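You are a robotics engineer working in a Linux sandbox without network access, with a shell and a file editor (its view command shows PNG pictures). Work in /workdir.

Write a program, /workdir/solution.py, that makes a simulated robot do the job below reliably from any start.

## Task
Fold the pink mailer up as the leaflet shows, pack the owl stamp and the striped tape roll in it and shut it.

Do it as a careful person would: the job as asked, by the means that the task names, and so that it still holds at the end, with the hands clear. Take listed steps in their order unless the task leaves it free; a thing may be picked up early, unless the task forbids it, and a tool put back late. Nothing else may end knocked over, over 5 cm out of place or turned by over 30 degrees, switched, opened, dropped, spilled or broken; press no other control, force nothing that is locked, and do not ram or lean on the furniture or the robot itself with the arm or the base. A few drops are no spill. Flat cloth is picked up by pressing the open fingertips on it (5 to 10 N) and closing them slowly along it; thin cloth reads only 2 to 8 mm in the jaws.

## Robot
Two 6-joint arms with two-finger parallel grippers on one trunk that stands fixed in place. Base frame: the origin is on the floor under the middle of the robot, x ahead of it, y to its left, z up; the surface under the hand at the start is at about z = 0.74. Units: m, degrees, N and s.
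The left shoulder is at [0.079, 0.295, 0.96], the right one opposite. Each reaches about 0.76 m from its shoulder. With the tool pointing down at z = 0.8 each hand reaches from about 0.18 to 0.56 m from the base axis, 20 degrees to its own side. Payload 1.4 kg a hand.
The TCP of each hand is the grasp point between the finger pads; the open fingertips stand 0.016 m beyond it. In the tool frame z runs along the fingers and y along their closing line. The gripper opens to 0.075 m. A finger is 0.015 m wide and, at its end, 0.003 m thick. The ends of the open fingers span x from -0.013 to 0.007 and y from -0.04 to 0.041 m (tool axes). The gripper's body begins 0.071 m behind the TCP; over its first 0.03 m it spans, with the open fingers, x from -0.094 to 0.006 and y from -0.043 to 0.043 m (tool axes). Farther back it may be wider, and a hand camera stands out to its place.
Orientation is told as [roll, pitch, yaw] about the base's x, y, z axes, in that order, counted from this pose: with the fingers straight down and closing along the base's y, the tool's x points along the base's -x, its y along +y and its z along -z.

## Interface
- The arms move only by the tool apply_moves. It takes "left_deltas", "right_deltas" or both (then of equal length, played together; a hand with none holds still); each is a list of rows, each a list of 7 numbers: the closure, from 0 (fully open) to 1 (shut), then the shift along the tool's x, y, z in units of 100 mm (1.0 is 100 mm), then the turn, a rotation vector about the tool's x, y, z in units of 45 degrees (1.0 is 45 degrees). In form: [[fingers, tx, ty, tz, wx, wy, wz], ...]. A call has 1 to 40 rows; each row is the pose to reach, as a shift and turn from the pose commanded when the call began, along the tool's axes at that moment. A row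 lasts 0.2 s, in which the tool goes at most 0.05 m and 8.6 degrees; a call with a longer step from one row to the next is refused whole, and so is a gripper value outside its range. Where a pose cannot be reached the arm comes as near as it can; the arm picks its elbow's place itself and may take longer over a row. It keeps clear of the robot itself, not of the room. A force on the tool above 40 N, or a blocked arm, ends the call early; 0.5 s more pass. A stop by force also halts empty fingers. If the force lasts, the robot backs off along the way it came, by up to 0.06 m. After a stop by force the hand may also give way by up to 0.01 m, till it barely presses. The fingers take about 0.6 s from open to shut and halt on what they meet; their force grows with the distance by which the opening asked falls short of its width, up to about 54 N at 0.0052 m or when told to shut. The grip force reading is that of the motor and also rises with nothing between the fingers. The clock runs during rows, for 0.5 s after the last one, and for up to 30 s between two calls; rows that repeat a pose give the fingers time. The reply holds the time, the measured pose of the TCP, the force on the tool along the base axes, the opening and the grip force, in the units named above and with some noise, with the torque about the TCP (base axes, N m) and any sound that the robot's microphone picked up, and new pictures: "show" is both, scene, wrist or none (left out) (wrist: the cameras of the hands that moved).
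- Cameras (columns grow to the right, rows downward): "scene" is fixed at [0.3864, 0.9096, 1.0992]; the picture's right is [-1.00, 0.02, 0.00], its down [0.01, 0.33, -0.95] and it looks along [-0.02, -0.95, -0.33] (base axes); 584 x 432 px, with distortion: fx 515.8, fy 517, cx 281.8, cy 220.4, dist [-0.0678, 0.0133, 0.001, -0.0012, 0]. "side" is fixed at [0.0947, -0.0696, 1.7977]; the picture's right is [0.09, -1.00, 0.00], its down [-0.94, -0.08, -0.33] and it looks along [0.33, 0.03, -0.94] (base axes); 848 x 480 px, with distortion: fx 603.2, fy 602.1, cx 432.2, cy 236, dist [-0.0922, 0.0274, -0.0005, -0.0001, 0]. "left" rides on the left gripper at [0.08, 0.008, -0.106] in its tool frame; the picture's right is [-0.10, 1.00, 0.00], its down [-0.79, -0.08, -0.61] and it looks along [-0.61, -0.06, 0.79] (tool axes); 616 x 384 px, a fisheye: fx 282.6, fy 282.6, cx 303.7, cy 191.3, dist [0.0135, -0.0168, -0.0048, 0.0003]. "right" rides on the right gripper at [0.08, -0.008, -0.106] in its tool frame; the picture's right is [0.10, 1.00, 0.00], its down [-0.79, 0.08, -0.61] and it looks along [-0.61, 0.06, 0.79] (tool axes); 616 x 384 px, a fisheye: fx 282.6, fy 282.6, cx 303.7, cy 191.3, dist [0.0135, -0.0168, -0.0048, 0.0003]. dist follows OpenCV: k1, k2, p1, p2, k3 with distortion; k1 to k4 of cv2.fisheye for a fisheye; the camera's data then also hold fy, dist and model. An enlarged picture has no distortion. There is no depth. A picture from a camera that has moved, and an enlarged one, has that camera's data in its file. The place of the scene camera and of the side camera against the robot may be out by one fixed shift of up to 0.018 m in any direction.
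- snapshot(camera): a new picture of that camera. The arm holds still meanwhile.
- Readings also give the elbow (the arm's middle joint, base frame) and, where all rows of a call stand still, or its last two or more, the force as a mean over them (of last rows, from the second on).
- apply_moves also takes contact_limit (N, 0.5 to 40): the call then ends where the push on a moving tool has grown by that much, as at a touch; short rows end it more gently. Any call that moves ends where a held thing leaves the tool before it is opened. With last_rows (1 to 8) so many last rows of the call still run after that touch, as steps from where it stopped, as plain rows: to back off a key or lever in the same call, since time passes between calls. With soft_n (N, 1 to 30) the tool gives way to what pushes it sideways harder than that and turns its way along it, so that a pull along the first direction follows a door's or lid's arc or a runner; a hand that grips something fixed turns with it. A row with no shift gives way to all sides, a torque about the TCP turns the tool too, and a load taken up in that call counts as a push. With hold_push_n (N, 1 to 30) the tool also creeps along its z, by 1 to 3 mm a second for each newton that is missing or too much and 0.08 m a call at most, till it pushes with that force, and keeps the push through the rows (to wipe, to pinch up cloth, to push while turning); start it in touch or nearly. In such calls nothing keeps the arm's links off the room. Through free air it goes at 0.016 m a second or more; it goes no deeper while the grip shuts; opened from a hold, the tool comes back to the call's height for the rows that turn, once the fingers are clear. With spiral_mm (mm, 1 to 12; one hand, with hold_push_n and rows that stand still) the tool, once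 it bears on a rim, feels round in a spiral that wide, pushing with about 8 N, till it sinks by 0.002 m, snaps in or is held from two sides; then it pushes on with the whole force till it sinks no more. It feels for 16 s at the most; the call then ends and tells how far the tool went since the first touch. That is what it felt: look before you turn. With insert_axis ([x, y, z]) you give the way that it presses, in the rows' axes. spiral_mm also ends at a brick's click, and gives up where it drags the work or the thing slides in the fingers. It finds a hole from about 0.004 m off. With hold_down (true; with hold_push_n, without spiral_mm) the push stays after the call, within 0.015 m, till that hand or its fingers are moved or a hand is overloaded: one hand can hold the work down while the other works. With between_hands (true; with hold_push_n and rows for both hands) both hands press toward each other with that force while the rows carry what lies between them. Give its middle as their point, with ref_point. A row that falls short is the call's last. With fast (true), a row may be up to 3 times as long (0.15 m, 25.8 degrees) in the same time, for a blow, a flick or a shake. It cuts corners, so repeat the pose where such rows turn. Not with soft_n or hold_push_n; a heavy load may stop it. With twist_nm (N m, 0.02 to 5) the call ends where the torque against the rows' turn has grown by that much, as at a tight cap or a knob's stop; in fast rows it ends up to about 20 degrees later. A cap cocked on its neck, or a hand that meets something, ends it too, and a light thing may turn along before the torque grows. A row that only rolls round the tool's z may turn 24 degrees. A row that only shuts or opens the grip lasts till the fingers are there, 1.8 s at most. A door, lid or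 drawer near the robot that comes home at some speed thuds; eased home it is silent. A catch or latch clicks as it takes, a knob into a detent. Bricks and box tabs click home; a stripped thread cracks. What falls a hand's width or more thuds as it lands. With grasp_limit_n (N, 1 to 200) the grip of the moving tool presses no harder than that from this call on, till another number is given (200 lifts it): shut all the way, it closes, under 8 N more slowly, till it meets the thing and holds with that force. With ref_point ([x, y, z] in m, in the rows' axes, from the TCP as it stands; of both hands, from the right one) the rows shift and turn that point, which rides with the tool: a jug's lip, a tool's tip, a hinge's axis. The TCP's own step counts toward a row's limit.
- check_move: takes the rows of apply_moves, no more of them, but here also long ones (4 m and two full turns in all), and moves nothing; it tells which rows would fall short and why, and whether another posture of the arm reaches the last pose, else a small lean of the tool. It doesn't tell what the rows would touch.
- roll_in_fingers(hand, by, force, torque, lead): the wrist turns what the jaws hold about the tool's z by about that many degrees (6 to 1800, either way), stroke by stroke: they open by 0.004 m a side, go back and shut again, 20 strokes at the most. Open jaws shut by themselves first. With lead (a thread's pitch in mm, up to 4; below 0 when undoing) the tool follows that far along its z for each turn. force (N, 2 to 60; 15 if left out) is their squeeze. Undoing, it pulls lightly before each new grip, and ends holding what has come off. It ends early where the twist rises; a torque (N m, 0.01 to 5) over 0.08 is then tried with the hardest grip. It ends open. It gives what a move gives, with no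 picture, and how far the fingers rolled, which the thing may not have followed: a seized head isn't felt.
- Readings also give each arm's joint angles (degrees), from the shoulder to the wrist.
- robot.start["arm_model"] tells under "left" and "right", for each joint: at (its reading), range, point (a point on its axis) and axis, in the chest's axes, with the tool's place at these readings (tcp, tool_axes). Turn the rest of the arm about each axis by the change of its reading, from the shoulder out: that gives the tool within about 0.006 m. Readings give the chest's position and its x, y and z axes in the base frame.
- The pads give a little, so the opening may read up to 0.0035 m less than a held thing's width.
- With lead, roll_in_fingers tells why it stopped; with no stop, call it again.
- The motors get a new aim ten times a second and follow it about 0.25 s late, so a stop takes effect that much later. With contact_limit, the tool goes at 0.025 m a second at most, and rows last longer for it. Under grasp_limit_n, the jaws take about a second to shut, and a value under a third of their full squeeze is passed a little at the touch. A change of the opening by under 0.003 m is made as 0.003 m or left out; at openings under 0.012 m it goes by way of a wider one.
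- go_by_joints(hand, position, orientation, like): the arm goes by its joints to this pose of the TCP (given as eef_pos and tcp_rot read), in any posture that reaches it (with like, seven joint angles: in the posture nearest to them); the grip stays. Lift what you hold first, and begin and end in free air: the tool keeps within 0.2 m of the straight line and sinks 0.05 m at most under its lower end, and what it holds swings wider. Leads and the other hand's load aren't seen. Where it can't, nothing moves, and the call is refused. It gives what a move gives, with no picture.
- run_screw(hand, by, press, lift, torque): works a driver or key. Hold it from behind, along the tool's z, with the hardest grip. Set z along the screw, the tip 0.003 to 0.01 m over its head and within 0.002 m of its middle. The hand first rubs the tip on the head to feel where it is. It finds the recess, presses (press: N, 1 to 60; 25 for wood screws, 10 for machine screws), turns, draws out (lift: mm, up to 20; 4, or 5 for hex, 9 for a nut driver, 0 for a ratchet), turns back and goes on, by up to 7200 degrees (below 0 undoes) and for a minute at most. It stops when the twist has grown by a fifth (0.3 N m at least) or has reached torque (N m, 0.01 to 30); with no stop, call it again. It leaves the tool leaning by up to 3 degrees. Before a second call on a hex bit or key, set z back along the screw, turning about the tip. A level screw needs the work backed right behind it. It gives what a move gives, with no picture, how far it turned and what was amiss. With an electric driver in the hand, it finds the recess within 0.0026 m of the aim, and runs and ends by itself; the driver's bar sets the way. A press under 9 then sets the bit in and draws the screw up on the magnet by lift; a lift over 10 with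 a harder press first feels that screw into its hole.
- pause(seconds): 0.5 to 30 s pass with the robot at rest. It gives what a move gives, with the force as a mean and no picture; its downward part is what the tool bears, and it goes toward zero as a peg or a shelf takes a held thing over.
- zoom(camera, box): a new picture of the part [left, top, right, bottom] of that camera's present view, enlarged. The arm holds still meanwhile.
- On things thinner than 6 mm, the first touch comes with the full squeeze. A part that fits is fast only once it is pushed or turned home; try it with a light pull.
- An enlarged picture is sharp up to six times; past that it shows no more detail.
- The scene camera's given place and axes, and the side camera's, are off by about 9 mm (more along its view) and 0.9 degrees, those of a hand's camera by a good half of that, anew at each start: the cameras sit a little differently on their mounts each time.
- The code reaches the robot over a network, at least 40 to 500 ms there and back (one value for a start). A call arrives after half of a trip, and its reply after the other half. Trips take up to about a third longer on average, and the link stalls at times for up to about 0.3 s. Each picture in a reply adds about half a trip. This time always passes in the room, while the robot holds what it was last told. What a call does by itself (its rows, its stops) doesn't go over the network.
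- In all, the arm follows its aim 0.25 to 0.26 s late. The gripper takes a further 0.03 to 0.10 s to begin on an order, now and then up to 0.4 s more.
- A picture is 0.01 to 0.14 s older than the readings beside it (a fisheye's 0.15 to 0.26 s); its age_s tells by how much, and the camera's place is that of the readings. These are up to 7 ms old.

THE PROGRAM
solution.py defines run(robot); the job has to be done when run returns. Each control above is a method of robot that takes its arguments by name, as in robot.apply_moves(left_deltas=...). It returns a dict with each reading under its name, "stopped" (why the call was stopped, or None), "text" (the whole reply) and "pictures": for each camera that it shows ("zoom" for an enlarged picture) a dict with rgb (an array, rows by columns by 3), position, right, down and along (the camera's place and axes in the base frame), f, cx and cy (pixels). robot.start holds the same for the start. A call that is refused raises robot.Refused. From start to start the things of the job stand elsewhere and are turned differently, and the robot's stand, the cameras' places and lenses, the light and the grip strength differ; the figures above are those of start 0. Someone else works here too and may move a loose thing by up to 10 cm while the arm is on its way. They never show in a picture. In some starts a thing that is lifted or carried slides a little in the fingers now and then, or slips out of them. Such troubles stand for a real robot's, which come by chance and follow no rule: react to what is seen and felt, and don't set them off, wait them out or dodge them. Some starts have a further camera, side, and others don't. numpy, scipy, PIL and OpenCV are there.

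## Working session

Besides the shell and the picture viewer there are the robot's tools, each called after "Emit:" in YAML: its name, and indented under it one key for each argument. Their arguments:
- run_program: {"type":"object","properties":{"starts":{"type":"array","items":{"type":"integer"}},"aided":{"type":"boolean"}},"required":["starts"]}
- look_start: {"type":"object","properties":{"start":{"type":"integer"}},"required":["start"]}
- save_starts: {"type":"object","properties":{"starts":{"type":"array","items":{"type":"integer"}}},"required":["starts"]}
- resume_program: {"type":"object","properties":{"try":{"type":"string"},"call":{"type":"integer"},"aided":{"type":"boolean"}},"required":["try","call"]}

Start 0 reads:
time_s: 0.0
left_eef_pos: [0.3321, 0.2152, 0.9533]
left_tcp_rot: [0.2, -0.1, 0.1]
left_wrist_force: [-1.1, 0.4, -0.3]
left_moment: [-0.01, -0.02, 0.04]
left_opening: 0.075
left_grasp_force: 0.1
left_joint angles: [15.2, 12.2, 0.0, 97.0, 70.7, 90.3, 15.2]
left_elbow: [0.1331, 0.2801, 1.2181]
right_eef_pos: [0.3754, -0.454, 0.9503]
right_tcp_rot: [-1.6, -0.6, -0.1]
right_wrist_force: [-0.4, -0.2, 0.3]
right_moment: [-0.05, -0.01, 0.0]
right_opening: 0.075
right_grasp_force: 0.0
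right_joint angles: [-22.7, 25.5, 0.0, 79.9, 73.4, 91.2, -22.7]
right_elbow: [0.1839, -0.3521, 1.1981]
chest position: [-0.0, -0.0, 0.9602]
chest axes: [[1.0, 0.0004, 0.0], [-0.0004, 1.0, 0.0], [0.0, 0.0, 1.0]]
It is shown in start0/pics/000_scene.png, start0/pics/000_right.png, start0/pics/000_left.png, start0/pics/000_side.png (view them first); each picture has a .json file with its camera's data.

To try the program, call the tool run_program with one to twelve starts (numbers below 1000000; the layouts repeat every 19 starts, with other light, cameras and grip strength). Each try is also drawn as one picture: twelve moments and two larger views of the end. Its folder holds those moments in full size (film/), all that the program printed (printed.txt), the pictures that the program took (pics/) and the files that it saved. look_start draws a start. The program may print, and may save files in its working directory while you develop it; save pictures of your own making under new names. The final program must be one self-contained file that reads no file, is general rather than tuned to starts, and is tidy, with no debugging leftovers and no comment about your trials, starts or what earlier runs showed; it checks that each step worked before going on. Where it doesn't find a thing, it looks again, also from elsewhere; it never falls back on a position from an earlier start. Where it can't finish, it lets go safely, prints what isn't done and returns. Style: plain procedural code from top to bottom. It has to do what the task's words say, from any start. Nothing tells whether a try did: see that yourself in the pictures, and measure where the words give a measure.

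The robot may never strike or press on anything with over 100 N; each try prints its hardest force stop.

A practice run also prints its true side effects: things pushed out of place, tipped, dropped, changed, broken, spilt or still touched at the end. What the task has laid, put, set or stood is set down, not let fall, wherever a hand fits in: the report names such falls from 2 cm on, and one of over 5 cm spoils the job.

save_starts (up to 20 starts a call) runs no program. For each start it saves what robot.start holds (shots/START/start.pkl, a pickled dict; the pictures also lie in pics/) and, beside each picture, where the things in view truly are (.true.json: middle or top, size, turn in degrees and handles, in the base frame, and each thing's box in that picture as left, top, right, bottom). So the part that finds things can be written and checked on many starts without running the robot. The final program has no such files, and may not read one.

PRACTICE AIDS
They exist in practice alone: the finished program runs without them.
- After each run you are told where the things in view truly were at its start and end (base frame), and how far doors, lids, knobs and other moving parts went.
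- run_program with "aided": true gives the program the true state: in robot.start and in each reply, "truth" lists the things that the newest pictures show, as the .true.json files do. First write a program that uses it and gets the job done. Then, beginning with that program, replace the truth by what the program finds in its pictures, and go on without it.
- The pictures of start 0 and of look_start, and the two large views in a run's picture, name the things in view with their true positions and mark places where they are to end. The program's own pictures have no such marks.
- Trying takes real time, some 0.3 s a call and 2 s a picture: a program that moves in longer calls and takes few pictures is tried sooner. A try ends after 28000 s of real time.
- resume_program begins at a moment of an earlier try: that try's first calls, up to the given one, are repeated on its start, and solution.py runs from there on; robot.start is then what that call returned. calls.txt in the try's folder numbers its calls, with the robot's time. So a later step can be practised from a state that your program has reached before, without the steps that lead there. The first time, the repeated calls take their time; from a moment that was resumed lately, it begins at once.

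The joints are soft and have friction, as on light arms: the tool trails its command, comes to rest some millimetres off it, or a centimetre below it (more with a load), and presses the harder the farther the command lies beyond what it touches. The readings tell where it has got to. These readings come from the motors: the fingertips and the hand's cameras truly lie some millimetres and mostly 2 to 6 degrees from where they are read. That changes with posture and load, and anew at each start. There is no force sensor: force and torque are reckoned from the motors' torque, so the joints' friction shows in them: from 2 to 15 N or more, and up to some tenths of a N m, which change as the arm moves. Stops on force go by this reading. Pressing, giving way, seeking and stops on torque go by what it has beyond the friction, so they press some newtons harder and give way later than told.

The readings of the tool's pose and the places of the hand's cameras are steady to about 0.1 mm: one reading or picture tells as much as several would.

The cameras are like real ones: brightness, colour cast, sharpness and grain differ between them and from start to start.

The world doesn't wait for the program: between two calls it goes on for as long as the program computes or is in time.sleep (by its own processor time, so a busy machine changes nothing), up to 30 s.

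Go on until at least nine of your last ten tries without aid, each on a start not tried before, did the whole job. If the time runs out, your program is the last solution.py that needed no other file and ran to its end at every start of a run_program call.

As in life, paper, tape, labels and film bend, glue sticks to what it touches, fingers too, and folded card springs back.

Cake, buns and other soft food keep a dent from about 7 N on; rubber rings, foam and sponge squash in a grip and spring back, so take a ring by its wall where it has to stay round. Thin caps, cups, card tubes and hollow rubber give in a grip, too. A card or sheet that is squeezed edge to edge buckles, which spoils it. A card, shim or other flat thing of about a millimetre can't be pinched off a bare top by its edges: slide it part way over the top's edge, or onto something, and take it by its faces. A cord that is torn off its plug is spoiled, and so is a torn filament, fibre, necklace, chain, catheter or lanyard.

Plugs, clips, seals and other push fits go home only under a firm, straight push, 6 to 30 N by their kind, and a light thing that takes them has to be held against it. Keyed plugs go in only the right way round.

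```bash
cd /workdir; ls -laR . | head -50; cat start0/pics/*.json; nproc; free -g; python3 -V
```

```text
.:
total 16
drwxr-xr-x  4 agent agent 4096 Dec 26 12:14 .
drwxr-xr-x 22 root  root  4096 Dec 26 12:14 ..
drwxr-xr-x  2 agent agent 4096 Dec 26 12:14 pics
drwxr-xr-x  3 agent agent 4096 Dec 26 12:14 start0

./pics:
total 8
drwxr-xr-x 2 agent agent 4096 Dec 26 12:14 .
drwxr-xr-x 4 agent agent 4096 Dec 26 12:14 ..

./start0:
total 12
drwxr-xr-x 3 agent agent 4096 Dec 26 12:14 .
drwxr-xr-x 4 agent agent 4096 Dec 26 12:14 ..
drwxr-xr-x 2 agent agent 4096 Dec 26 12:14 pics

./start0/pics:
total 1552
drwxr-xr-x 2 agent agent   4096 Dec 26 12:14 .
drwxr-xr-x 3 agent agent   4096 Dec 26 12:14 ..
-rw-r--r-- 1 agent agent    275 Jan  1  1970 000_left.json
-rw-r--r-- 1 agent agent 341655 Jan  1  1970 000_left.png
-rw-r--r-- 1 agent agent    277 Jan  1  1970 000_right.json
-rw-r--r-- 1 agent agent 278849 Jan  1  1970 000_right.png
-rw-r--r-- 1 agent agent    274 Jan  1  1970 000_scene.json
-rw-r--r-- 1 agent agent 329287 Jan  1  1970 000_scene.png
-rw-r--r-- 1 agent agent    278 Jan  1  1970 000_side.json
-rw-r--r-- 1 agent agent 604750 Jan  1  1970 000_side.png
{"position": [0.2518, 0.2208, 1.0596], "right": [0.0946, 0.9955, 0.006], "down": [0.7864, -0.0784, 0.6128], "along": [0.6104, -0.0533, -0.7903], "f": 282.6, "cx": 303.7, "cy": 191.3, "fy": 282.6, "dist": [0.0135, -0.0168, -0.0048, 0.0003], "model": "fisheye", "age_s": 0.161}{"position": [0.2948, -0.4578, 1.0565], "right": [-0.0974, 0.9949, -0.0267], "down": [0.7803, 0.0929, 0.6184], "along": [0.6177, 0.0394, -0.7854], "f": 282.6, "cx": 303.7, "cy": 191.3, "fy": 282.6, "dist": [0.0135, -0.0168, -0.0048, 0.0003], "model": "fisheye", "age_s": 0.207}{"position": [0.3864, 0.9096, 1.0992], "right": [-0.9998, 0.0187, 0.0], "down":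 [0.0061, 0.325, -0.9457], "along": [-0.0177, -0.9455, -0.3251], "f": 515.8, "cx": 281.8, "cy": 220.4, "fy": 517.0, "dist": [-0.0678, 0.0133, 0.001, -0.0012, 0], "model": "radial", "age_s": 0.11}{"position": [0.0947, -0.0696, 1.7977], "right": [0.0872, -0.9962, 0.0], "down": [-0.939, -0.0822, -0.3339], "along": [0.3326, 0.0291, -0.9426], "f": 603.2, "cx": 432.2, "cy": 236.0, "fy": 602.1, "dist": [-0.0922, 0.0274, -0.0005, -0.0001, 0], "model": "radial", "age_s": 0.118}2
               total        used        free      shared  buff/cache   available
Mem:               3           0           3           0           0           3
Swap:              0           0           0
Python 3.13.15
```

View /workdir/start0/pics/000_scene.png

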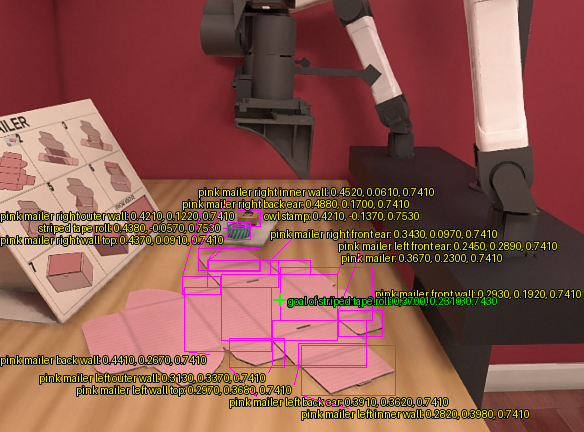

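View /workdir/start0/pics/000_side.png

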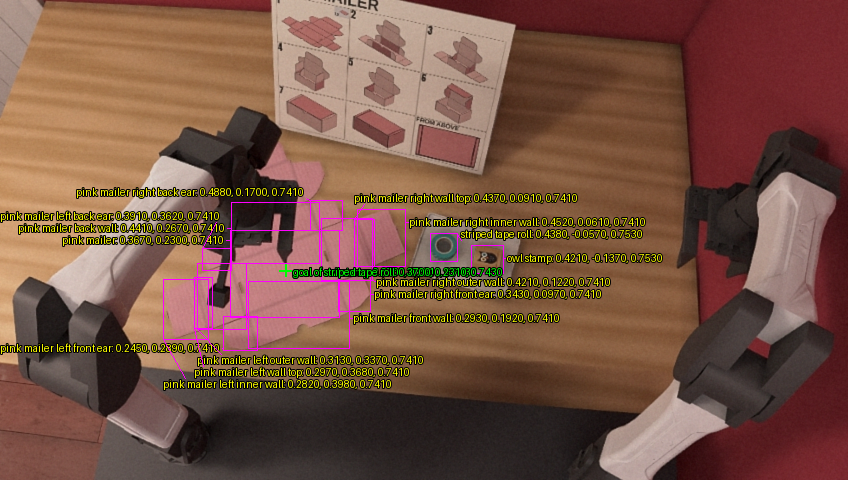

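View /workdir/start0/pics/000_left.png

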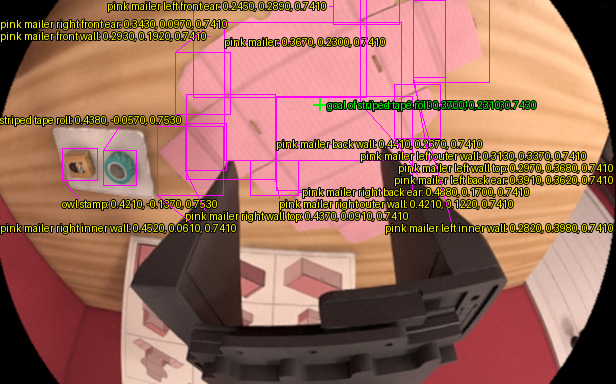

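View /workdir/start0/pics/000_right.png

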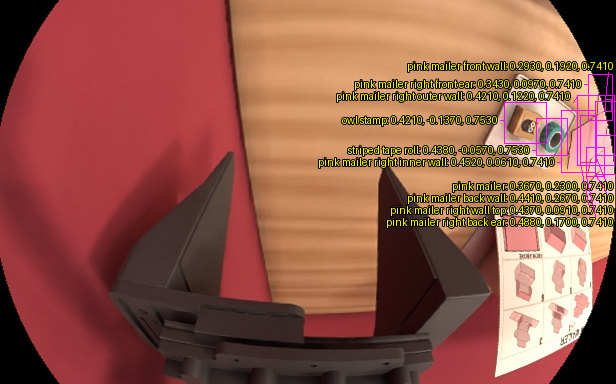

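Emit:
save_starts:
  starts: [0,1,2,3,4,5,6,7,8,9,10,11,12,13,14,15,16,17,18]

```text
shots/0: start.pkl, pics/000_scene.true.json, pics/000_right.true.json, pics/000_left.true.json, pics/000_side.true.json
shots/1: start.pkl, pics/000_scene.true.json, pics/000_right.true.json, pics/000_left.true.json, pics/000_side.true.json
shots/2: start.pkl, pics/000_scene.true.json, pics/000_right.true.json, pics/000_left.true.json, pics/000_side.true.json
shots/3: start.pkl, pics/000_scene.true.json, pics/000_right.true.json, pics/000_left.true.json, pics/000_side.true.json
shots/4: start.pkl, pics/000_scene.true.json, pics/000_right.true.json, pics/000_left.true.json, pics/000_side.true.json
shots/5: start.pkl, pics/000_scene.true.json, pics/000_right.true.json, pics/000_left.true.json, pics/000_side.true.json
shots/6: start.pkl, pics/000_scene.true.json, pics/000_right.true.json, pics/000_left.true.json, pics/000_side.true.json
shots/7: start.pkl, pics/000_scene.true.json, pics/000_right.true.json, pics/000_left.true.json, pics/000_side.true.json
shots/8: start.pkl, pics/000_scene.true.json, pics/000_right.true.json, pics/000_left.true.json, pics/000_side.true.json
shots/9: start.pkl, pics/000_scene.true.json, pics/000_right.true.json, pics/000_left.true.json, pics/000_side.true.json
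shots/10: start.pkl, pics/000_scene.true.json, pics/000_right.true.json, pics/000_left.true.json, pics/000_side.true.json
shots/11: start.pkl, pics/000_scene.true.json, pics/000_right.true.json, pics/000_left.true.json, pics/000_side.true.json
shots/12: start.pkl, pics/000_scene.true.json, pics/000_right.true.json, pics/000_left.true.json, pics/000_side.true.json
shots/13: start.pkl, pics/000_scene.true.json, pics/000_right.true.json, pics/000_left.true.json, pics/000_side.true.json
shots/14: start.pkl, pics/000_scene.true.json, pics/000_right.true.json, pics/000_left.true.json, pics/000_side.true.json
shots/15: start.pkl, pics/000_scene.true.json, pics/000_right.true.json, pics/000_left.true.json, pics/000_side.true.json
shots/16: start.pkl, pics/000_scene.true.json, pics/000_right.true.json, pics/000_left.true.json, pics/000_side.true.json
shots/17: start.pkl, pics/000_scene.true.json, pics/000_right.true.json, pics/000_left.true.json, pics/000_side.true.json
shots/18: start.pkl, pics/000_scene.true.json, pics/000_right.true.json, pics/000_left.true.json, pics/000_side.true.json
```

```bash
cd /workdir; ls -R shots/0; cat shots/0/pics/000_side.true.json; echo; python3 -c "
import pickle,pprint
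d=pickle.load(open('shots/0/start.pkl','rb'))
for k,v in d.items():
    if k=='pictures':
        for c,p in v.items(): print(c,{a:(b if a!='rgb' else b.shape) for a,b in p.items()})
    else: print(k,':',pprint.pformat(v,width=200))
"; pip list 2>/dev/null
```

```text
shots/0:
pics
start.pkl

shots/0/pics:
000_left.json
000_left.png
000_left.true.json
000_right.json
000_right.png
000_right.true.json
000_scene.json
000_scene.png
000_scene.true.json
000_side.json
000_side.png
000_side.true.json
{"time_s": 0.0, "things": [{"name": "pink mailer", "centre": [0.367, 0.23, 0.741], "size": [0.176, 0.103, 0.003], "yaw": -63.0, "tilt": 0, "foot_top_z": [0.74, 0.743], "box": [230, 230, 339, 317]}, {"name": "owl stamp", "centre": [0.421, -0.137, 0.753], "size": [0.042, 0.05, 0.019], "yaw": -7.0, "tilt": 0, "foot_top_z": [0.744, 0.763], "box": [471, 245, 503, 273]}, {"name": "pink mailer inside", "top": [0.37, 0.231, 0.743], "size": [0.132, 0.076], "yaw": -63.0}, {"name": "striped tape roll", "centre": [0.438, -0.057, 0.753], "size": [0.048, 0.048, 0.018], "yaw": 168.0, "tilt": 0, "foot_top_z": [0.744, 0.762], "box": [430, 233, 457, 261]}, {"name": "pink mailer front wall", "centre": [0.293, 0.192, 0.741], "moves": "turns", "axis": [-0.45, 0.89, 0.0], "pivot": [0.321, 0.206, 0.741], "now": 0.0, "shut_open": [90.0, 0.0], "box": [248, 281, 349, 348]}, {"name": "pink mailer left front ear", "centre": [0.245, 0.289, 0.741], "handles": [[0.241, 0.305, 0.741]], "moves": "turns", "axis": [0.89, 0.45, 0.0], "pivot": [0.254, 0.267, 0.741], "now": -0.0, "shut_open": [90.0, 0.0], "box": [223, 316, 257, 350]}, {"name": "pink mailer right front ear", "centre": [0.343, 0.097, 0.741], "handles": [[0.354, 0.083, 0.741]], "moves": "turns", "axis": [-0.89, -0.45, 0.0], "pivot": [0.33, 0.116, 0.741],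 "now": -0.0, "shut_open": [90.0, 0.0], "box": [338, 274, 370, 311]}, {"name": "pink mailer back wall", "centre": [0.441, 0.267, 0.741], "moves": "turns", "axis": [0.45, -0.89, 0.0], "pivot": [0.413, 0.253, 0.741], "now": -0.0, "shut_open": [90.0, 0.0], "box": [231, 202, 319, 263]}, {"name": "pink mailer left outer wall", "centre": [0.313, 0.337, 0.741], "moves": "turns", "axis": [0.89, 0.45, 0.0], "pivot": [0.327, 0.308, 0.741], "now": -0.0, "shut_open": [90.0, 0.0], "box": [197, 263, 246, 329]}, {"name": "pink mailer right outer wall", "centre": [0.421, 0.122, 0.741], "moves": "turns", "axis": [-0.89, -0.45, 0.0], "pivot": [0.407, 0.151, 0.741], "now": -0.0, "shut_open": [90.0, 0.0], "box": [321, 218, 372, 280]}, {"name": "pink mailer left wall top", "centre": [0.297, 0.368, 0.741], "moves": "turns", "axis": [0.89, 0.45, 0.0], "pivot": [0.298, 0.365, 0.741], "now": -0.0, "shut_open": [90.0, 0.0], "box": [194, 277, 212, 328]}, {"name": "pink mailer left back ear", "centre": [0.391, 0.362, 0.741], "handles": [[0.38, 0.376, 0.741]], "moves": "turns", "axis": [0.89, 0.45, 0.0], "pivot": [0.403, 0.343, 0.741], "now": 0.0, "shut_open": [90.0, 0.0], "box": [202, 248, 231, 270]}, {"name": "pink mailer right wall top", "centre": [0.437, 0.091, 0.741], "moves": "turns", "axis": [-0.89, -0.45, 0.0], "pivot": [0.435, 0.095, 0.741], "now": -0.0, "shut_open": [90.0, 0.0], "box": [354, 219, 374, 266]}, {"name": "pink mailer right back ear", "centre": [0.488, 0.17, 0.741], "handles": [[0.492, 0.154, 0.741]], "moves": "turns", "axis": [-0.89, -0.45, 0.0], "pivot": [0.48, 0.192, 0.741], "now": 0.0, "shut_open": [90.0, 0.0], "box": [310, 200, 342, 230]}, {"name": "pink mailer left inner wall", "centre": [0.282, 0.398, 0.741], "handles": [[0.271, 0.419, 0.741]], "moves": "turns", "axis":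 [0.89, 0.45, 0.0], "pivot": [0.295, 0.371, 0.741], "now": -0.0, "shut_open": [90.0, 0.0], "box": [163, 279, 208, 339]}, {"name": "pink mailer right inner wall", "centre": [0.452, 0.061, 0.741], "handles": [[0.463, 0.04, 0.741]], "moves": "turns", "axis": [-0.89, -0.45, 0.0], "pivot": [0.438, 0.088, 0.741], "now": -0.0, "shut_open": [90.0, 0.0], "box": [357, 209, 405, 266]}]}
stopped : None
text : ('time_s: 0.0\n'
 'left_eef_pos: [0.3321, 0.2152, 0.9533]\n'
 'left_tcp_rot: [0.2, -0.1, 0.1]\n'
 'left_wrist_force: [-1.1, 0.4, -0.3]\n'
 'left_moment: [-0.01, -0.02, 0.04]\n'
 'left_opening: 0.075\n'
 'left_grasp_force: 0.1\n'
 'left_joint angles: [15.2, 12.2, 0.0, 97.0, 70.7, 90.3, 15.2]\n'
 'left_elbow: [0.1331, 0.2801, 1.2181]\n'
 'right_eef_pos: [0.3754, -0.454, 0.9503]\n'
 'right_tcp_rot: [-1.6, -0.6, -0.1]\n'
 'right_wrist_force: [-0.4, -0.2, 0.3]\n'
 'right_moment: [-0.05, -0.01, 0.0]\n'
 'right_opening: 0.075\n'
 'right_grasp_force: 0.0\n'
 'right_joint angles: [-22.7, 25.5, 0.0, 79.9, 73.4, 91.2, -22.7]\n'
 'right_elbow: [0.1839, -0.3521, 1.1981]\n'
 'chest position: [-0.0, -0.0, 0.9602]\n'
 'chest axes: [[1.0, 0.0004, 0.0], [-0.0004, 1.0, 0.0], [0.0, 0.0, 1.0]]')
time_s : 0.0
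left_eef_pos : [0.3321, 0.2152, 0.9533]
left_tcp_rot : [0.2, -0.1, 0.1]
left_wrist_force : [-1.1, 0.4, -0.3]
left_moment : [-0.01, -0.02, 0.04]
left_opening : 0.075
left_grasp_force : 0.1
left_joint angles : [15.2, 12.2, 0.0, 97.0, 70.7, 90.3, 15.2]
left_elbow : [0.1331, 0.2801, 1.2181]
right_eef_pos : [0.3754, -0.454, 0.9503]
right_tcp_rot : [-1.6, -0.6, -0.1]
right_wrist_force : [-0.4, -0.2, 0.3]
right_moment : [-0.05, -0.01, 0.0]
right_opening : 0.075
right_grasp_force : 0.0
right_joint angles : [-22.7, 25.5, 0.0, 79.9, 73.4, 91.2, -22.7]
right_elbow : [0.1839, -0.3521, 1.1981]
chest position : [-0.0, -0.0, 0.9602]
chest axes : [[1.0, 0.0004, 0.0], [-0.0004, 1.0, 0.0], [0.0, 0.0, 1.0]]
scene {'position': array([0.3864, 0.9096, 1.0992]), 'right': array([-0.9998,  0.0187,  0.    ]), 'down': array([ 0.0061,  0.325 , -0.9457]), 'along': array([-0.0177, -0.9455, -0.3251]), 'f': 515.8, 'cx': 281.8, 'cy': 220.4, 'fy': 517.0, 'dist': array([-0.0678,  0.0133,  0.001 , -0.0012,  0.    ]), 'model': 'radial', 'age_s': 0.11, 'rgb': (432, 584, 3)}
right {'position': array([ 0.2948, -0.4578,  1.0565]), 'right': array([-0.0974,  0.9949, -0.0267]), 'down': array([0.7803, 0.0929, 0.6184]), 'along': array([ 0.6177,  0.0394, -0.7854]), 'f': 282.6, 'cx': 303.7, 'cy': 191.3, 'fy': 282.6, 'dist': array([ 0.0135, -0.0168, -0.0048,  0.0003]), 'model': 'fisheye', 'age_s': 0.207, 'rgb': (384, 616, 3)}
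left {'position': array([0.2518, 0.2208, 1.0596]), 'right': array([0.0946, 0.9955, 0.006 ]), 'down': array([ 0.7864, -0.0784,  0.6128]), 'along': array([ 0.6104, -0.0533, -0.7903]), 'f': 282.6, 'cx': 303.7, 'cy': 191.3, 'fy': 282.6, 'dist': array([ 0.0135, -0.0168, -0.0048,  0.0003]), 'model': 'fisheye', 'age_s': 0.161, 'rgb': (384, 616, 3)}
side {'position': array([ 0.0947, -0.0696,  1.7977]), 'right': array([ 0.0872, -0.9962,  0.    ]), 'down': array([-0.939 , -0.0822, -0.3339]), 'along': array([ 0.3326,  0.0291, -0.9426]), 'f': 603.2, 'cx': 432.2, 'cy': 236.0, 'fy': 602.1, 'dist': array([-0.0922,  0.0274, -0.0005, -0.0001,  0.    ]), 'model': 'radial', 'age_s': 0.118, 'rgb': (480, 848, 3)}
arm_model : {'left': {'at': [15.17, 12.25, 0.0, 97.05, 70.66, 90.26, 15.21],
          'axis': [[0.0, 0.0, -1.0], [0.2616, 0.9652, 0.0], [0.0, 0.0, 0.0], [0.2616, 0.9652, 0.0], [0.2616, 0.9652, 0.0], [0.9652, -0.2616, 0.0007], [-0.0019, -0.0042, 1.0]],
          'point': [[0.06, 0.3, -0.0409], [0.0793, 0.2947, 0.0], [0.0793, 0.2947, 0.0], [0.1333, 0.2801, 0.258], [0.3757, 0.2144, 0.2337], [0.4139, 0.2041, 0.1597], [0.3758, 0.2146, 0.1244]],
          'range': [[-148.0, 173.0], [-88.0, 118.0], [0.0, 0.0], [2.0, 175.0], [-88.0, 88.0], [2.0, 178.0], [-118.0, 118.0]],
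          'slides': [False, False, False, False, False, False, False],
          'tcp': [0.332, 0.2151, -0.0067],
          'tool_axes': [[-1.0, -0.0008, -0.0019], [-0.0008, 1.0, 0.0042], [0.0019, 0.0042, -1.0]]},
 'right': {'at': [-22.75, 25.54, 0.0, 79.87, 73.4, 91.18, -22.65],
           'axis': [[0.0, 0.0, 1.0], [0.3867, 0.9222, 0.0], [0.0, 0.0, 0.0], [0.3867, 0.9222, 0.0], [0.3867, 0.9222, 0.0], [-0.922, 0.3866, -0.0208], [0.0112, -0.0271, -0.9996]],
           'point': [[0.06, -0.3, -0.0409], [0.0785, -0.3077, 0.0], [0.0785, -0.3077, 0.0], [0.1834, -0.3517, 0.2382], [0.4159, -0.4492, 0.231], [0.4538, -0.4651, 0.1578], [0.4177, -0.4508, 0.1217]],
           'range': [[-148.0, 173.0], [-88.0, 118.0], [0.0, 0.0], [2.0, 175.0], [-88.0, 88.0], [2.0, 178.0], [-118.0, 118.0]],
           'slides': [False, False, False, False, False, False, False],
           'tcp': [0.3752, -0.4543, -0.0097],
           'tool_axes': [[-0.9999, 0.0018, -0.0113], [0.0021, 0.9996, -0.027], [0.0112, -0.0271, -0.9996]]}}
```

```bash
cd /workdir; python3 -c "
import pickle,json,glob,numpy as np
for s in range(19):
    d=pickle.load(open(f'shots/{s}/start.pkl','rb'))
    th={}
    for f in glob.glob(f'shots/{s}/pics/*.true.json'):
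        for t in json.load(open(f))['things']: th[t['name']]=t
    print(s,list(d['pictures']),d['left_eef_pos'],d['right_eef_pos'],d['chest position'])
    for n,t in th.items():
        if 'moves' not in t: print('    ',n,t.get('centre',t.get('top')),t['size'],t['yaw'])
    print('     scene',d['pictures']['scene']['position'],d['pictures']['scene']['along'], len(th))
"
python3 -c "
import cv2,numpy as np,pickle
ims=[]
for s in range(19):
    d=pickle.load(open(f'/workdir/shots/{s}/start.pkl','rb'))
    p=d['pictures'].get('side',d['pictures']['scene'])
    im=cv2.resize(p['rgb'][:,:,::-1],(640,400)).copy()
    cv2.putText(im,str(s),(10,30),0,1,(0,255,255),2)
    ims.append(im)
ims.append(ims[0]*0)
for k in range(2):
  cv2.imwrite(f'/workdir/m{k}.png',np.vstack([np.hstack(ims[k*10+i:k*10+i+3] if i<9 else [ims[k*10+9],ims[0]*0,ims[0]*0]) for i in (0,3,6,9)]))
"
```

```text
0 ['scene', 'right', 'left', 'side'] [0.3321, 0.2152, 0.9533] [0.3754, -0.454, 0.9503] [-0.0, -0.0, 0.9602]
     pink mailer [0.367, 0.23, 0.741] [0.176, 0.103, 0.003] -63.0
     owl stamp [0.421, -0.137, 0.753] [0.042, 0.05, 0.019] -7.0
     pink mailer inside [0.37, 0.231, 0.743] [0.132, 0.076] -63.0
     striped tape roll [0.438, -0.057, 0.753] [0.048, 0.048, 0.018] 168.0
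     scene [0.3864 0.9096 1.0992] [-0.0177 -0.9455 -0.3251] 16
1 ['scene', 'right', 'left', 'side'] [0.3198, 0.0994, 0.9529] [0.3087, -0.1261, 0.9737] [0.0001, 0.0001, 0.9601]
     pink mailer [0.333, 0.11, 0.741] [0.176, 0.103, 0.003] -109.0
     owl stamp [0.411, -0.25, 0.753] [0.042, 0.05, 0.019] -45.0
     pink mailer inside [0.336, 0.109, 0.743] [0.132, 0.076] -109.0
     striped tape roll [0.474, -0.198, 0.753] [0.048, 0.048, 0.018] 130.0
     scene [0.1354 0.855  1.2196] [ 0.4088 -0.8083 -0.4238] 16
2 ['scene', 'right', 'left', 'side'] [0.3195, 0.0962, 0.9539] [0.3544, -0.174, 0.9535] [-0.0001, -0.0001, 0.9599]
     pink mailer [0.302, 0.109, 0.741] [0.176, 0.103, 0.003] -70.0
     owl stamp [0.4, -0.236, 0.753] [0.042, 0.05, 0.019] 85.0
     pink mailer inside [0.306, 0.111, 0.743] [0.132, 0.076] -70.0
     striped tape roll [0.32, -0.222, 0.753] [0.048, 0.048, 0.018] -100.0
     order tray [0.361, -0.229, 0.744] [0.12, 0.18, 0.008] 80.0
     scene [0.5632 0.7806 1.1507] [-0.2704 -0.8862 -0.3763] 16
3 ['scene', 'right', 'left', 'side'] [0.3139, 0.1113, 0.9527] [0.3608, -0.1611, 0.9523] [0.0001, -0.0001, 0.96]
     pink mailer [0.279, 0.13, 0.741] [0.176, 0.103, 0.003] -88.0
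     owl stamp [0.398, -0.224, 0.753] [0.042, 0.05, 0.019] 142.0
     pink mailer inside [0.283, 0.13, 0.743] [0.132, 0.076] -88.0
     striped tape roll [0.342, -0.283, 0.753] [0.048, 0.048, 0.018] -43.0
     order tray [0.37, -0.253, 0.744] [0.12, 0.18, 0.008] 137.0
     scene [0.4731 0.7985 1.2218] [-0.1436 -0.8738 -0.4645] 16
4 ['scene', 'right', 'left', 'side'] [0.3465, 0.1872, 0.9527] [0.2586, -0.085, 1.0172] [-0.0001, -0.0002, 0.9599]
     pink mailer [0.31, 0.173, 0.741] [0.176, 0.103, 0.003] -79.0
     owl stamp [0.464, -0.177, 0.753] [0.042, 0.05, 0.019] -169.0
     pink mailer inside [0.314, 0.174, 0.743] [0.132, 0.076] -79.0
     striped tape roll [0.473, -0.258, 0.753] [0.048, 0.048, 0.018] 6.0
     scene [0.3126 1.2055 1.242 ] [ 0.1363 -0.9274 -0.3485] 16
5 ['scene', 'right', 'left', 'side'] [0.3035, 0.1391, 1.0011] [0.3078, -0.1278, 0.9968] [0.0, -0.0001, 0.96]
     pink mailer [0.28, 0.142, 0.741] [0.176, 0.103, 0.003] -58.0
     owl stamp [0.267, -0.184, 0.753] [0.042, 0.05, 0.019] -125.0
     pink mailer inside [0.283, 0.144, 0.743] [0.132, 0.076] -58.0
     striped tape roll [0.331, -0.237, 0.753] [0.048, 0.048, 0.018] 50.0
     order tray [0.298, -0.21, 0.744] [0.12, 0.18, 0.008] -130.0
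     scene [0.5024 0.8673 1.0453] [-0.1985 -0.9536 -0.2265] 16
6 ['scene', 'right', 'left', 'side'] [0.2962, 0.1511, 1.0218] [0.3428, -0.1953, 0.9524] [0.0, 0.0001, 0.9601]
     pink mailer [0.419, 0.116, 0.741] [0.176, 0.103, 0.003] -105.0
     owl stamp [0.41, -0.171, 0.753] [0.042, 0.05, 0.019] 165.0
     pink mailer inside [0.423, 0.115, 0.743] [0.132, 0.076] -105.0
     striped tape roll [0.383, -0.249, 0.753] [0.048, 0.048, 0.018] -20.0
     order tray [0.397, -0.209, 0.744] [0.12, 0.18, 0.008] 160.0
     scene [0.1425 0.7739 1.2027] [ 0.3906 -0.8133 -0.4312] 16
7 ['scene', 'right', 'left', 'side'] [0.3267, 0.2239, 0.9889] [0.27, -0.0455, 1.0004] [0.0, -0.0001, 0.9601]
     pink mailer [0.35, 0.21, 0.741] [0.176, 0.103, 0.003] -52.0
     owl stamp [0.375, -0.127, 0.753] [0.042, 0.05, 0.019] -54.0
     pink mailer inside [0.354, 0.212, 0.743] [0.132, 0.076] -52.0
     striped tape roll [0.446, -0.085, 0.753] [0.048, 0.048, 0.018] 121.0
     order tray [0.41, -0.107, 0.744] [0.12, 0.18, 0.008] -59.0
     scene [0.0271 0.8318 1.1327] [ 0.5077 -0.7711 -0.3843] 16
8 ['scene', 'right', 'left', 'side'] [0.2596, 0.0819, 1.0151] [0.2477, -0.48, 0.9527] [0.0, 0.0001, 0.9599]
     pink mailer [0.391, 0.113, 0.741] [0.176, 0.103, 0.003] -68.0
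     owl stamp [0.464, -0.299, 0.753] [0.042, 0.05, 0.019] -38.0
     pink mailer inside [0.395, 0.114, 0.743] [0.132, 0.076] -68.0
     striped tape roll [0.519, -0.239, 0.753] [0.048, 0.048, 0.018] 137.0
     scene [0.2261 0.7867 1.0484] [ 0.2627 -0.9279 -0.2646] 16
9 ['scene', 'right', 'left', 'side'] [0.3017, 0.1444, 1.0001] [0.3092, -0.1248, 0.9529] [-0.0001, -0.0001, 0.9602]
     pink mailer [0.307, 0.123, 0.741] [0.176, 0.103, 0.003] -111.0
     owl stamp [0.277, -0.211, 0.753] [0.042, 0.05, 0.019] -101.0
     pink mailer inside [0.311, 0.121, 0.743] [0.132, 0.076] -111.0
     striped tape roll [0.356, -0.234, 0.753] [0.048, 0.048, 0.018] 74.0
     order tray [0.316, -0.222, 0.744] [0.12, 0.18, 0.008] -106.0
     scene [0.0017 0.7659 1.0958] [ 0.4021 -0.8657 -0.298 ] 16
10 ['scene', 'right', 'left', 'side'] [0.2958, 0.1614, 0.9892] [0.307, -0.1322, 0.9776] [-0.0001, -0.0001, 0.9601]
     pink mailer [0.347, 0.149, 0.741] [0.176, 0.103, 0.003] -29.0
     owl stamp [0.498, -0.149, 0.753] [0.042, 0.05, 0.019] 78.0
     pink mailer inside [0.349, 0.153, 0.743] [0.132, 0.076] -29.0
     striped tape roll [0.419, -0.125, 0.753] [0.048, 0.048, 0.018] -107.0
     order tray [0.46, -0.138, 0.744] [0.12, 0.18, 0.008] 73.0
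     scene [0.2166 0.8544 1.1578] [ 0.2791 -0.8736 -0.3986] 16
11 ['scene', 'right', 'left', 'side'] [0.319, 0.1052, 0.9527] [0.3209, -0.231, 0.9948] [-0.0001, 0.0, 0.9599]
     pink mailer [0.326, 0.053, 0.741] [0.176, 0.103, 0.003] -104.0
     owl stamp [0.543, -0.182, 0.753] [0.042, 0.05, 0.019] 129.0
     pink mailer inside [0.33, 0.052, 0.743] [0.132, 0.076] -104.0
     striped tape roll [0.475, -0.227, 0.753] [0.048, 0.048, 0.018] -56.0
     scene [0.184  0.7814 1.1355] [ 0.3445 -0.8726 -0.3464] 16
12 ['scene', 'right', 'left', 'side'] [0.318, 0.2341, 1.0271] [0.2721, -0.0355, 0.9526] [-0.0001, 0.0, 0.96]
     pink mailer [0.329, 0.221, 0.741] [0.176, 0.103, 0.003] -109.0
     owl stamp [0.546, -0.062, 0.753] [0.042, 0.05, 0.019] 155.0
     pink mailer inside [0.333, 0.22, 0.743] [0.132, 0.076] -109.0
     striped tape roll [0.505, -0.133, 0.753] [0.048, 0.048, 0.018] -30.0
     scene [0.0408 0.8217 1.1722] [ 0.4504 -0.7784 -0.4373] 16
13 ['scene', 'right', 'left', 'side'] [0.3583, 0.2436, 0.983] [0.2701, -0.0335, 0.9538] [0.0001, -0.0001, 0.9599]
     pink mailer [0.291, 0.225, 0.741] [0.176, 0.103, 0.003] -147.0
     owl stamp [0.365, -0.19, 0.753] [0.042, 0.05, 0.019] -43.0
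     pink mailer inside [0.293, 0.221, 0.743] [0.132, 0.076] -147.0
     striped tape roll [0.426, -0.135, 0.753] [0.048, 0.048, 0.018] 132.0
     order tray [0.395, -0.163, 0.744] [0.12, 0.18, 0.008] -48.0
     scene [-0.1317  0.8008  1.1091] [ 0.5908 -0.7401 -0.3214] 16
14 ['scene', 'right', 'left', 'side'] [0.3554, 0.2353, 0.9816] [0.2807, -0.4349, 0.9733] [-0.0001, -0.0002, 0.9599]
     pink mailer [0.441, 0.222, 0.741] [0.176, 0.103, 0.003] -114.0
     owl stamp [0.562, -0.187, 0.753] [0.042, 0.05, 0.019] 65.0
     pink mailer inside [0.445, 0.22, 0.743] [0.132, 0.076] -114.0
     striped tape roll [0.491, -0.146, 0.753] [0.048, 0.048, 0.018] -120.0
     scene [0.4767 0.9009 1.0827] [ 0.0106 -0.952  -0.3059] 16
15 ['scene', 'right', 'left', 'side'] [0.3656, 0.2423, 0.9526] [0.2659, -0.0595, 0.9956] [-0.0001, 0.0001, 0.9601]
     pink mailer [0.494, 0.222, 0.741] [0.176, 0.103, 0.003] -68.0
     owl stamp [0.476, -0.126, 0.753] [0.042, 0.05, 0.019] -59.0
     pink mailer inside [0.498, 0.223, 0.743] [0.132, 0.076] -68.0
     striped tape roll [0.55, -0.089, 0.753] [0.048, 0.048, 0.018] 116.0
     scene [-0.3916  1.3068  1.5225] [ 0.5378 -0.7309 -0.4201] 16
16 ['scene', 'right', 'left', 'side'] [0.3566, 0.2428, 0.9528] [0.2937, -0.4104, 0.9854] [-0.0, -0.0, 0.9602]
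     pink mailer [0.31, 0.209, 0.741] [0.176, 0.103, 0.003] -97.0
     owl stamp [0.403, -0.103, 0.753] [0.042, 0.05, 0.019] -65.0
     pink mailer inside [0.314, 0.209, 0.743] [0.132, 0.076] -97.0
     striped tape roll [0.48, -0.075, 0.753] [0.048, 0.048, 0.018] 110.0
     scene [0.2149 0.877  1.1313] [ 0.29   -0.8786 -0.3795] 16
17 ['scene', 'right', 'left', 'side'] [0.2717, 0.2869, 0.9878] [0.3071, -0.383, 0.9508] [-0.0001, -0.0, 0.9599]
     pink mailer [0.25, 0.225, 0.741] [0.176, 0.103, 0.003] -73.0
     owl stamp [0.287, -0.067, 0.753] [0.042, 0.05, 0.019] -93.0
     pink mailer inside [0.253, 0.226, 0.743] [0.132, 0.076] -73.0
     striped tape roll [0.368, -0.078, 0.753] [0.048, 0.048, 0.018] 82.0
     scene [0.542  0.8721 1.1327] [-0.2966 -0.8894 -0.3479] 16
18 ['scene', 'right', 'left', 'side'] [0.2366, 0.4918, 1.0171] [0.3204, -0.0925, 0.9536] [0.0, -0.0, 0.96]
     pink mailer [0.471, 0.235, 0.741] [0.176, 0.103, 0.003] -57.0
     owl stamp [0.473, -0.136, 0.753] [0.042, 0.05, 0.019] -156.0
     pink mailer inside [0.475, 0.238, 0.743] [0.132, 0.076] -57.0
     striped tape roll [0.5, -0.213, 0.753] [0.048, 0.048, 0.018] 19.0
     order tray [0.486, -0.174, 0.744] [0.12, 0.18, 0.008] -161.0
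     scene [0.2718 0.9713 1.0562] [ 0.381  -0.8894 -0.2525] 16
```

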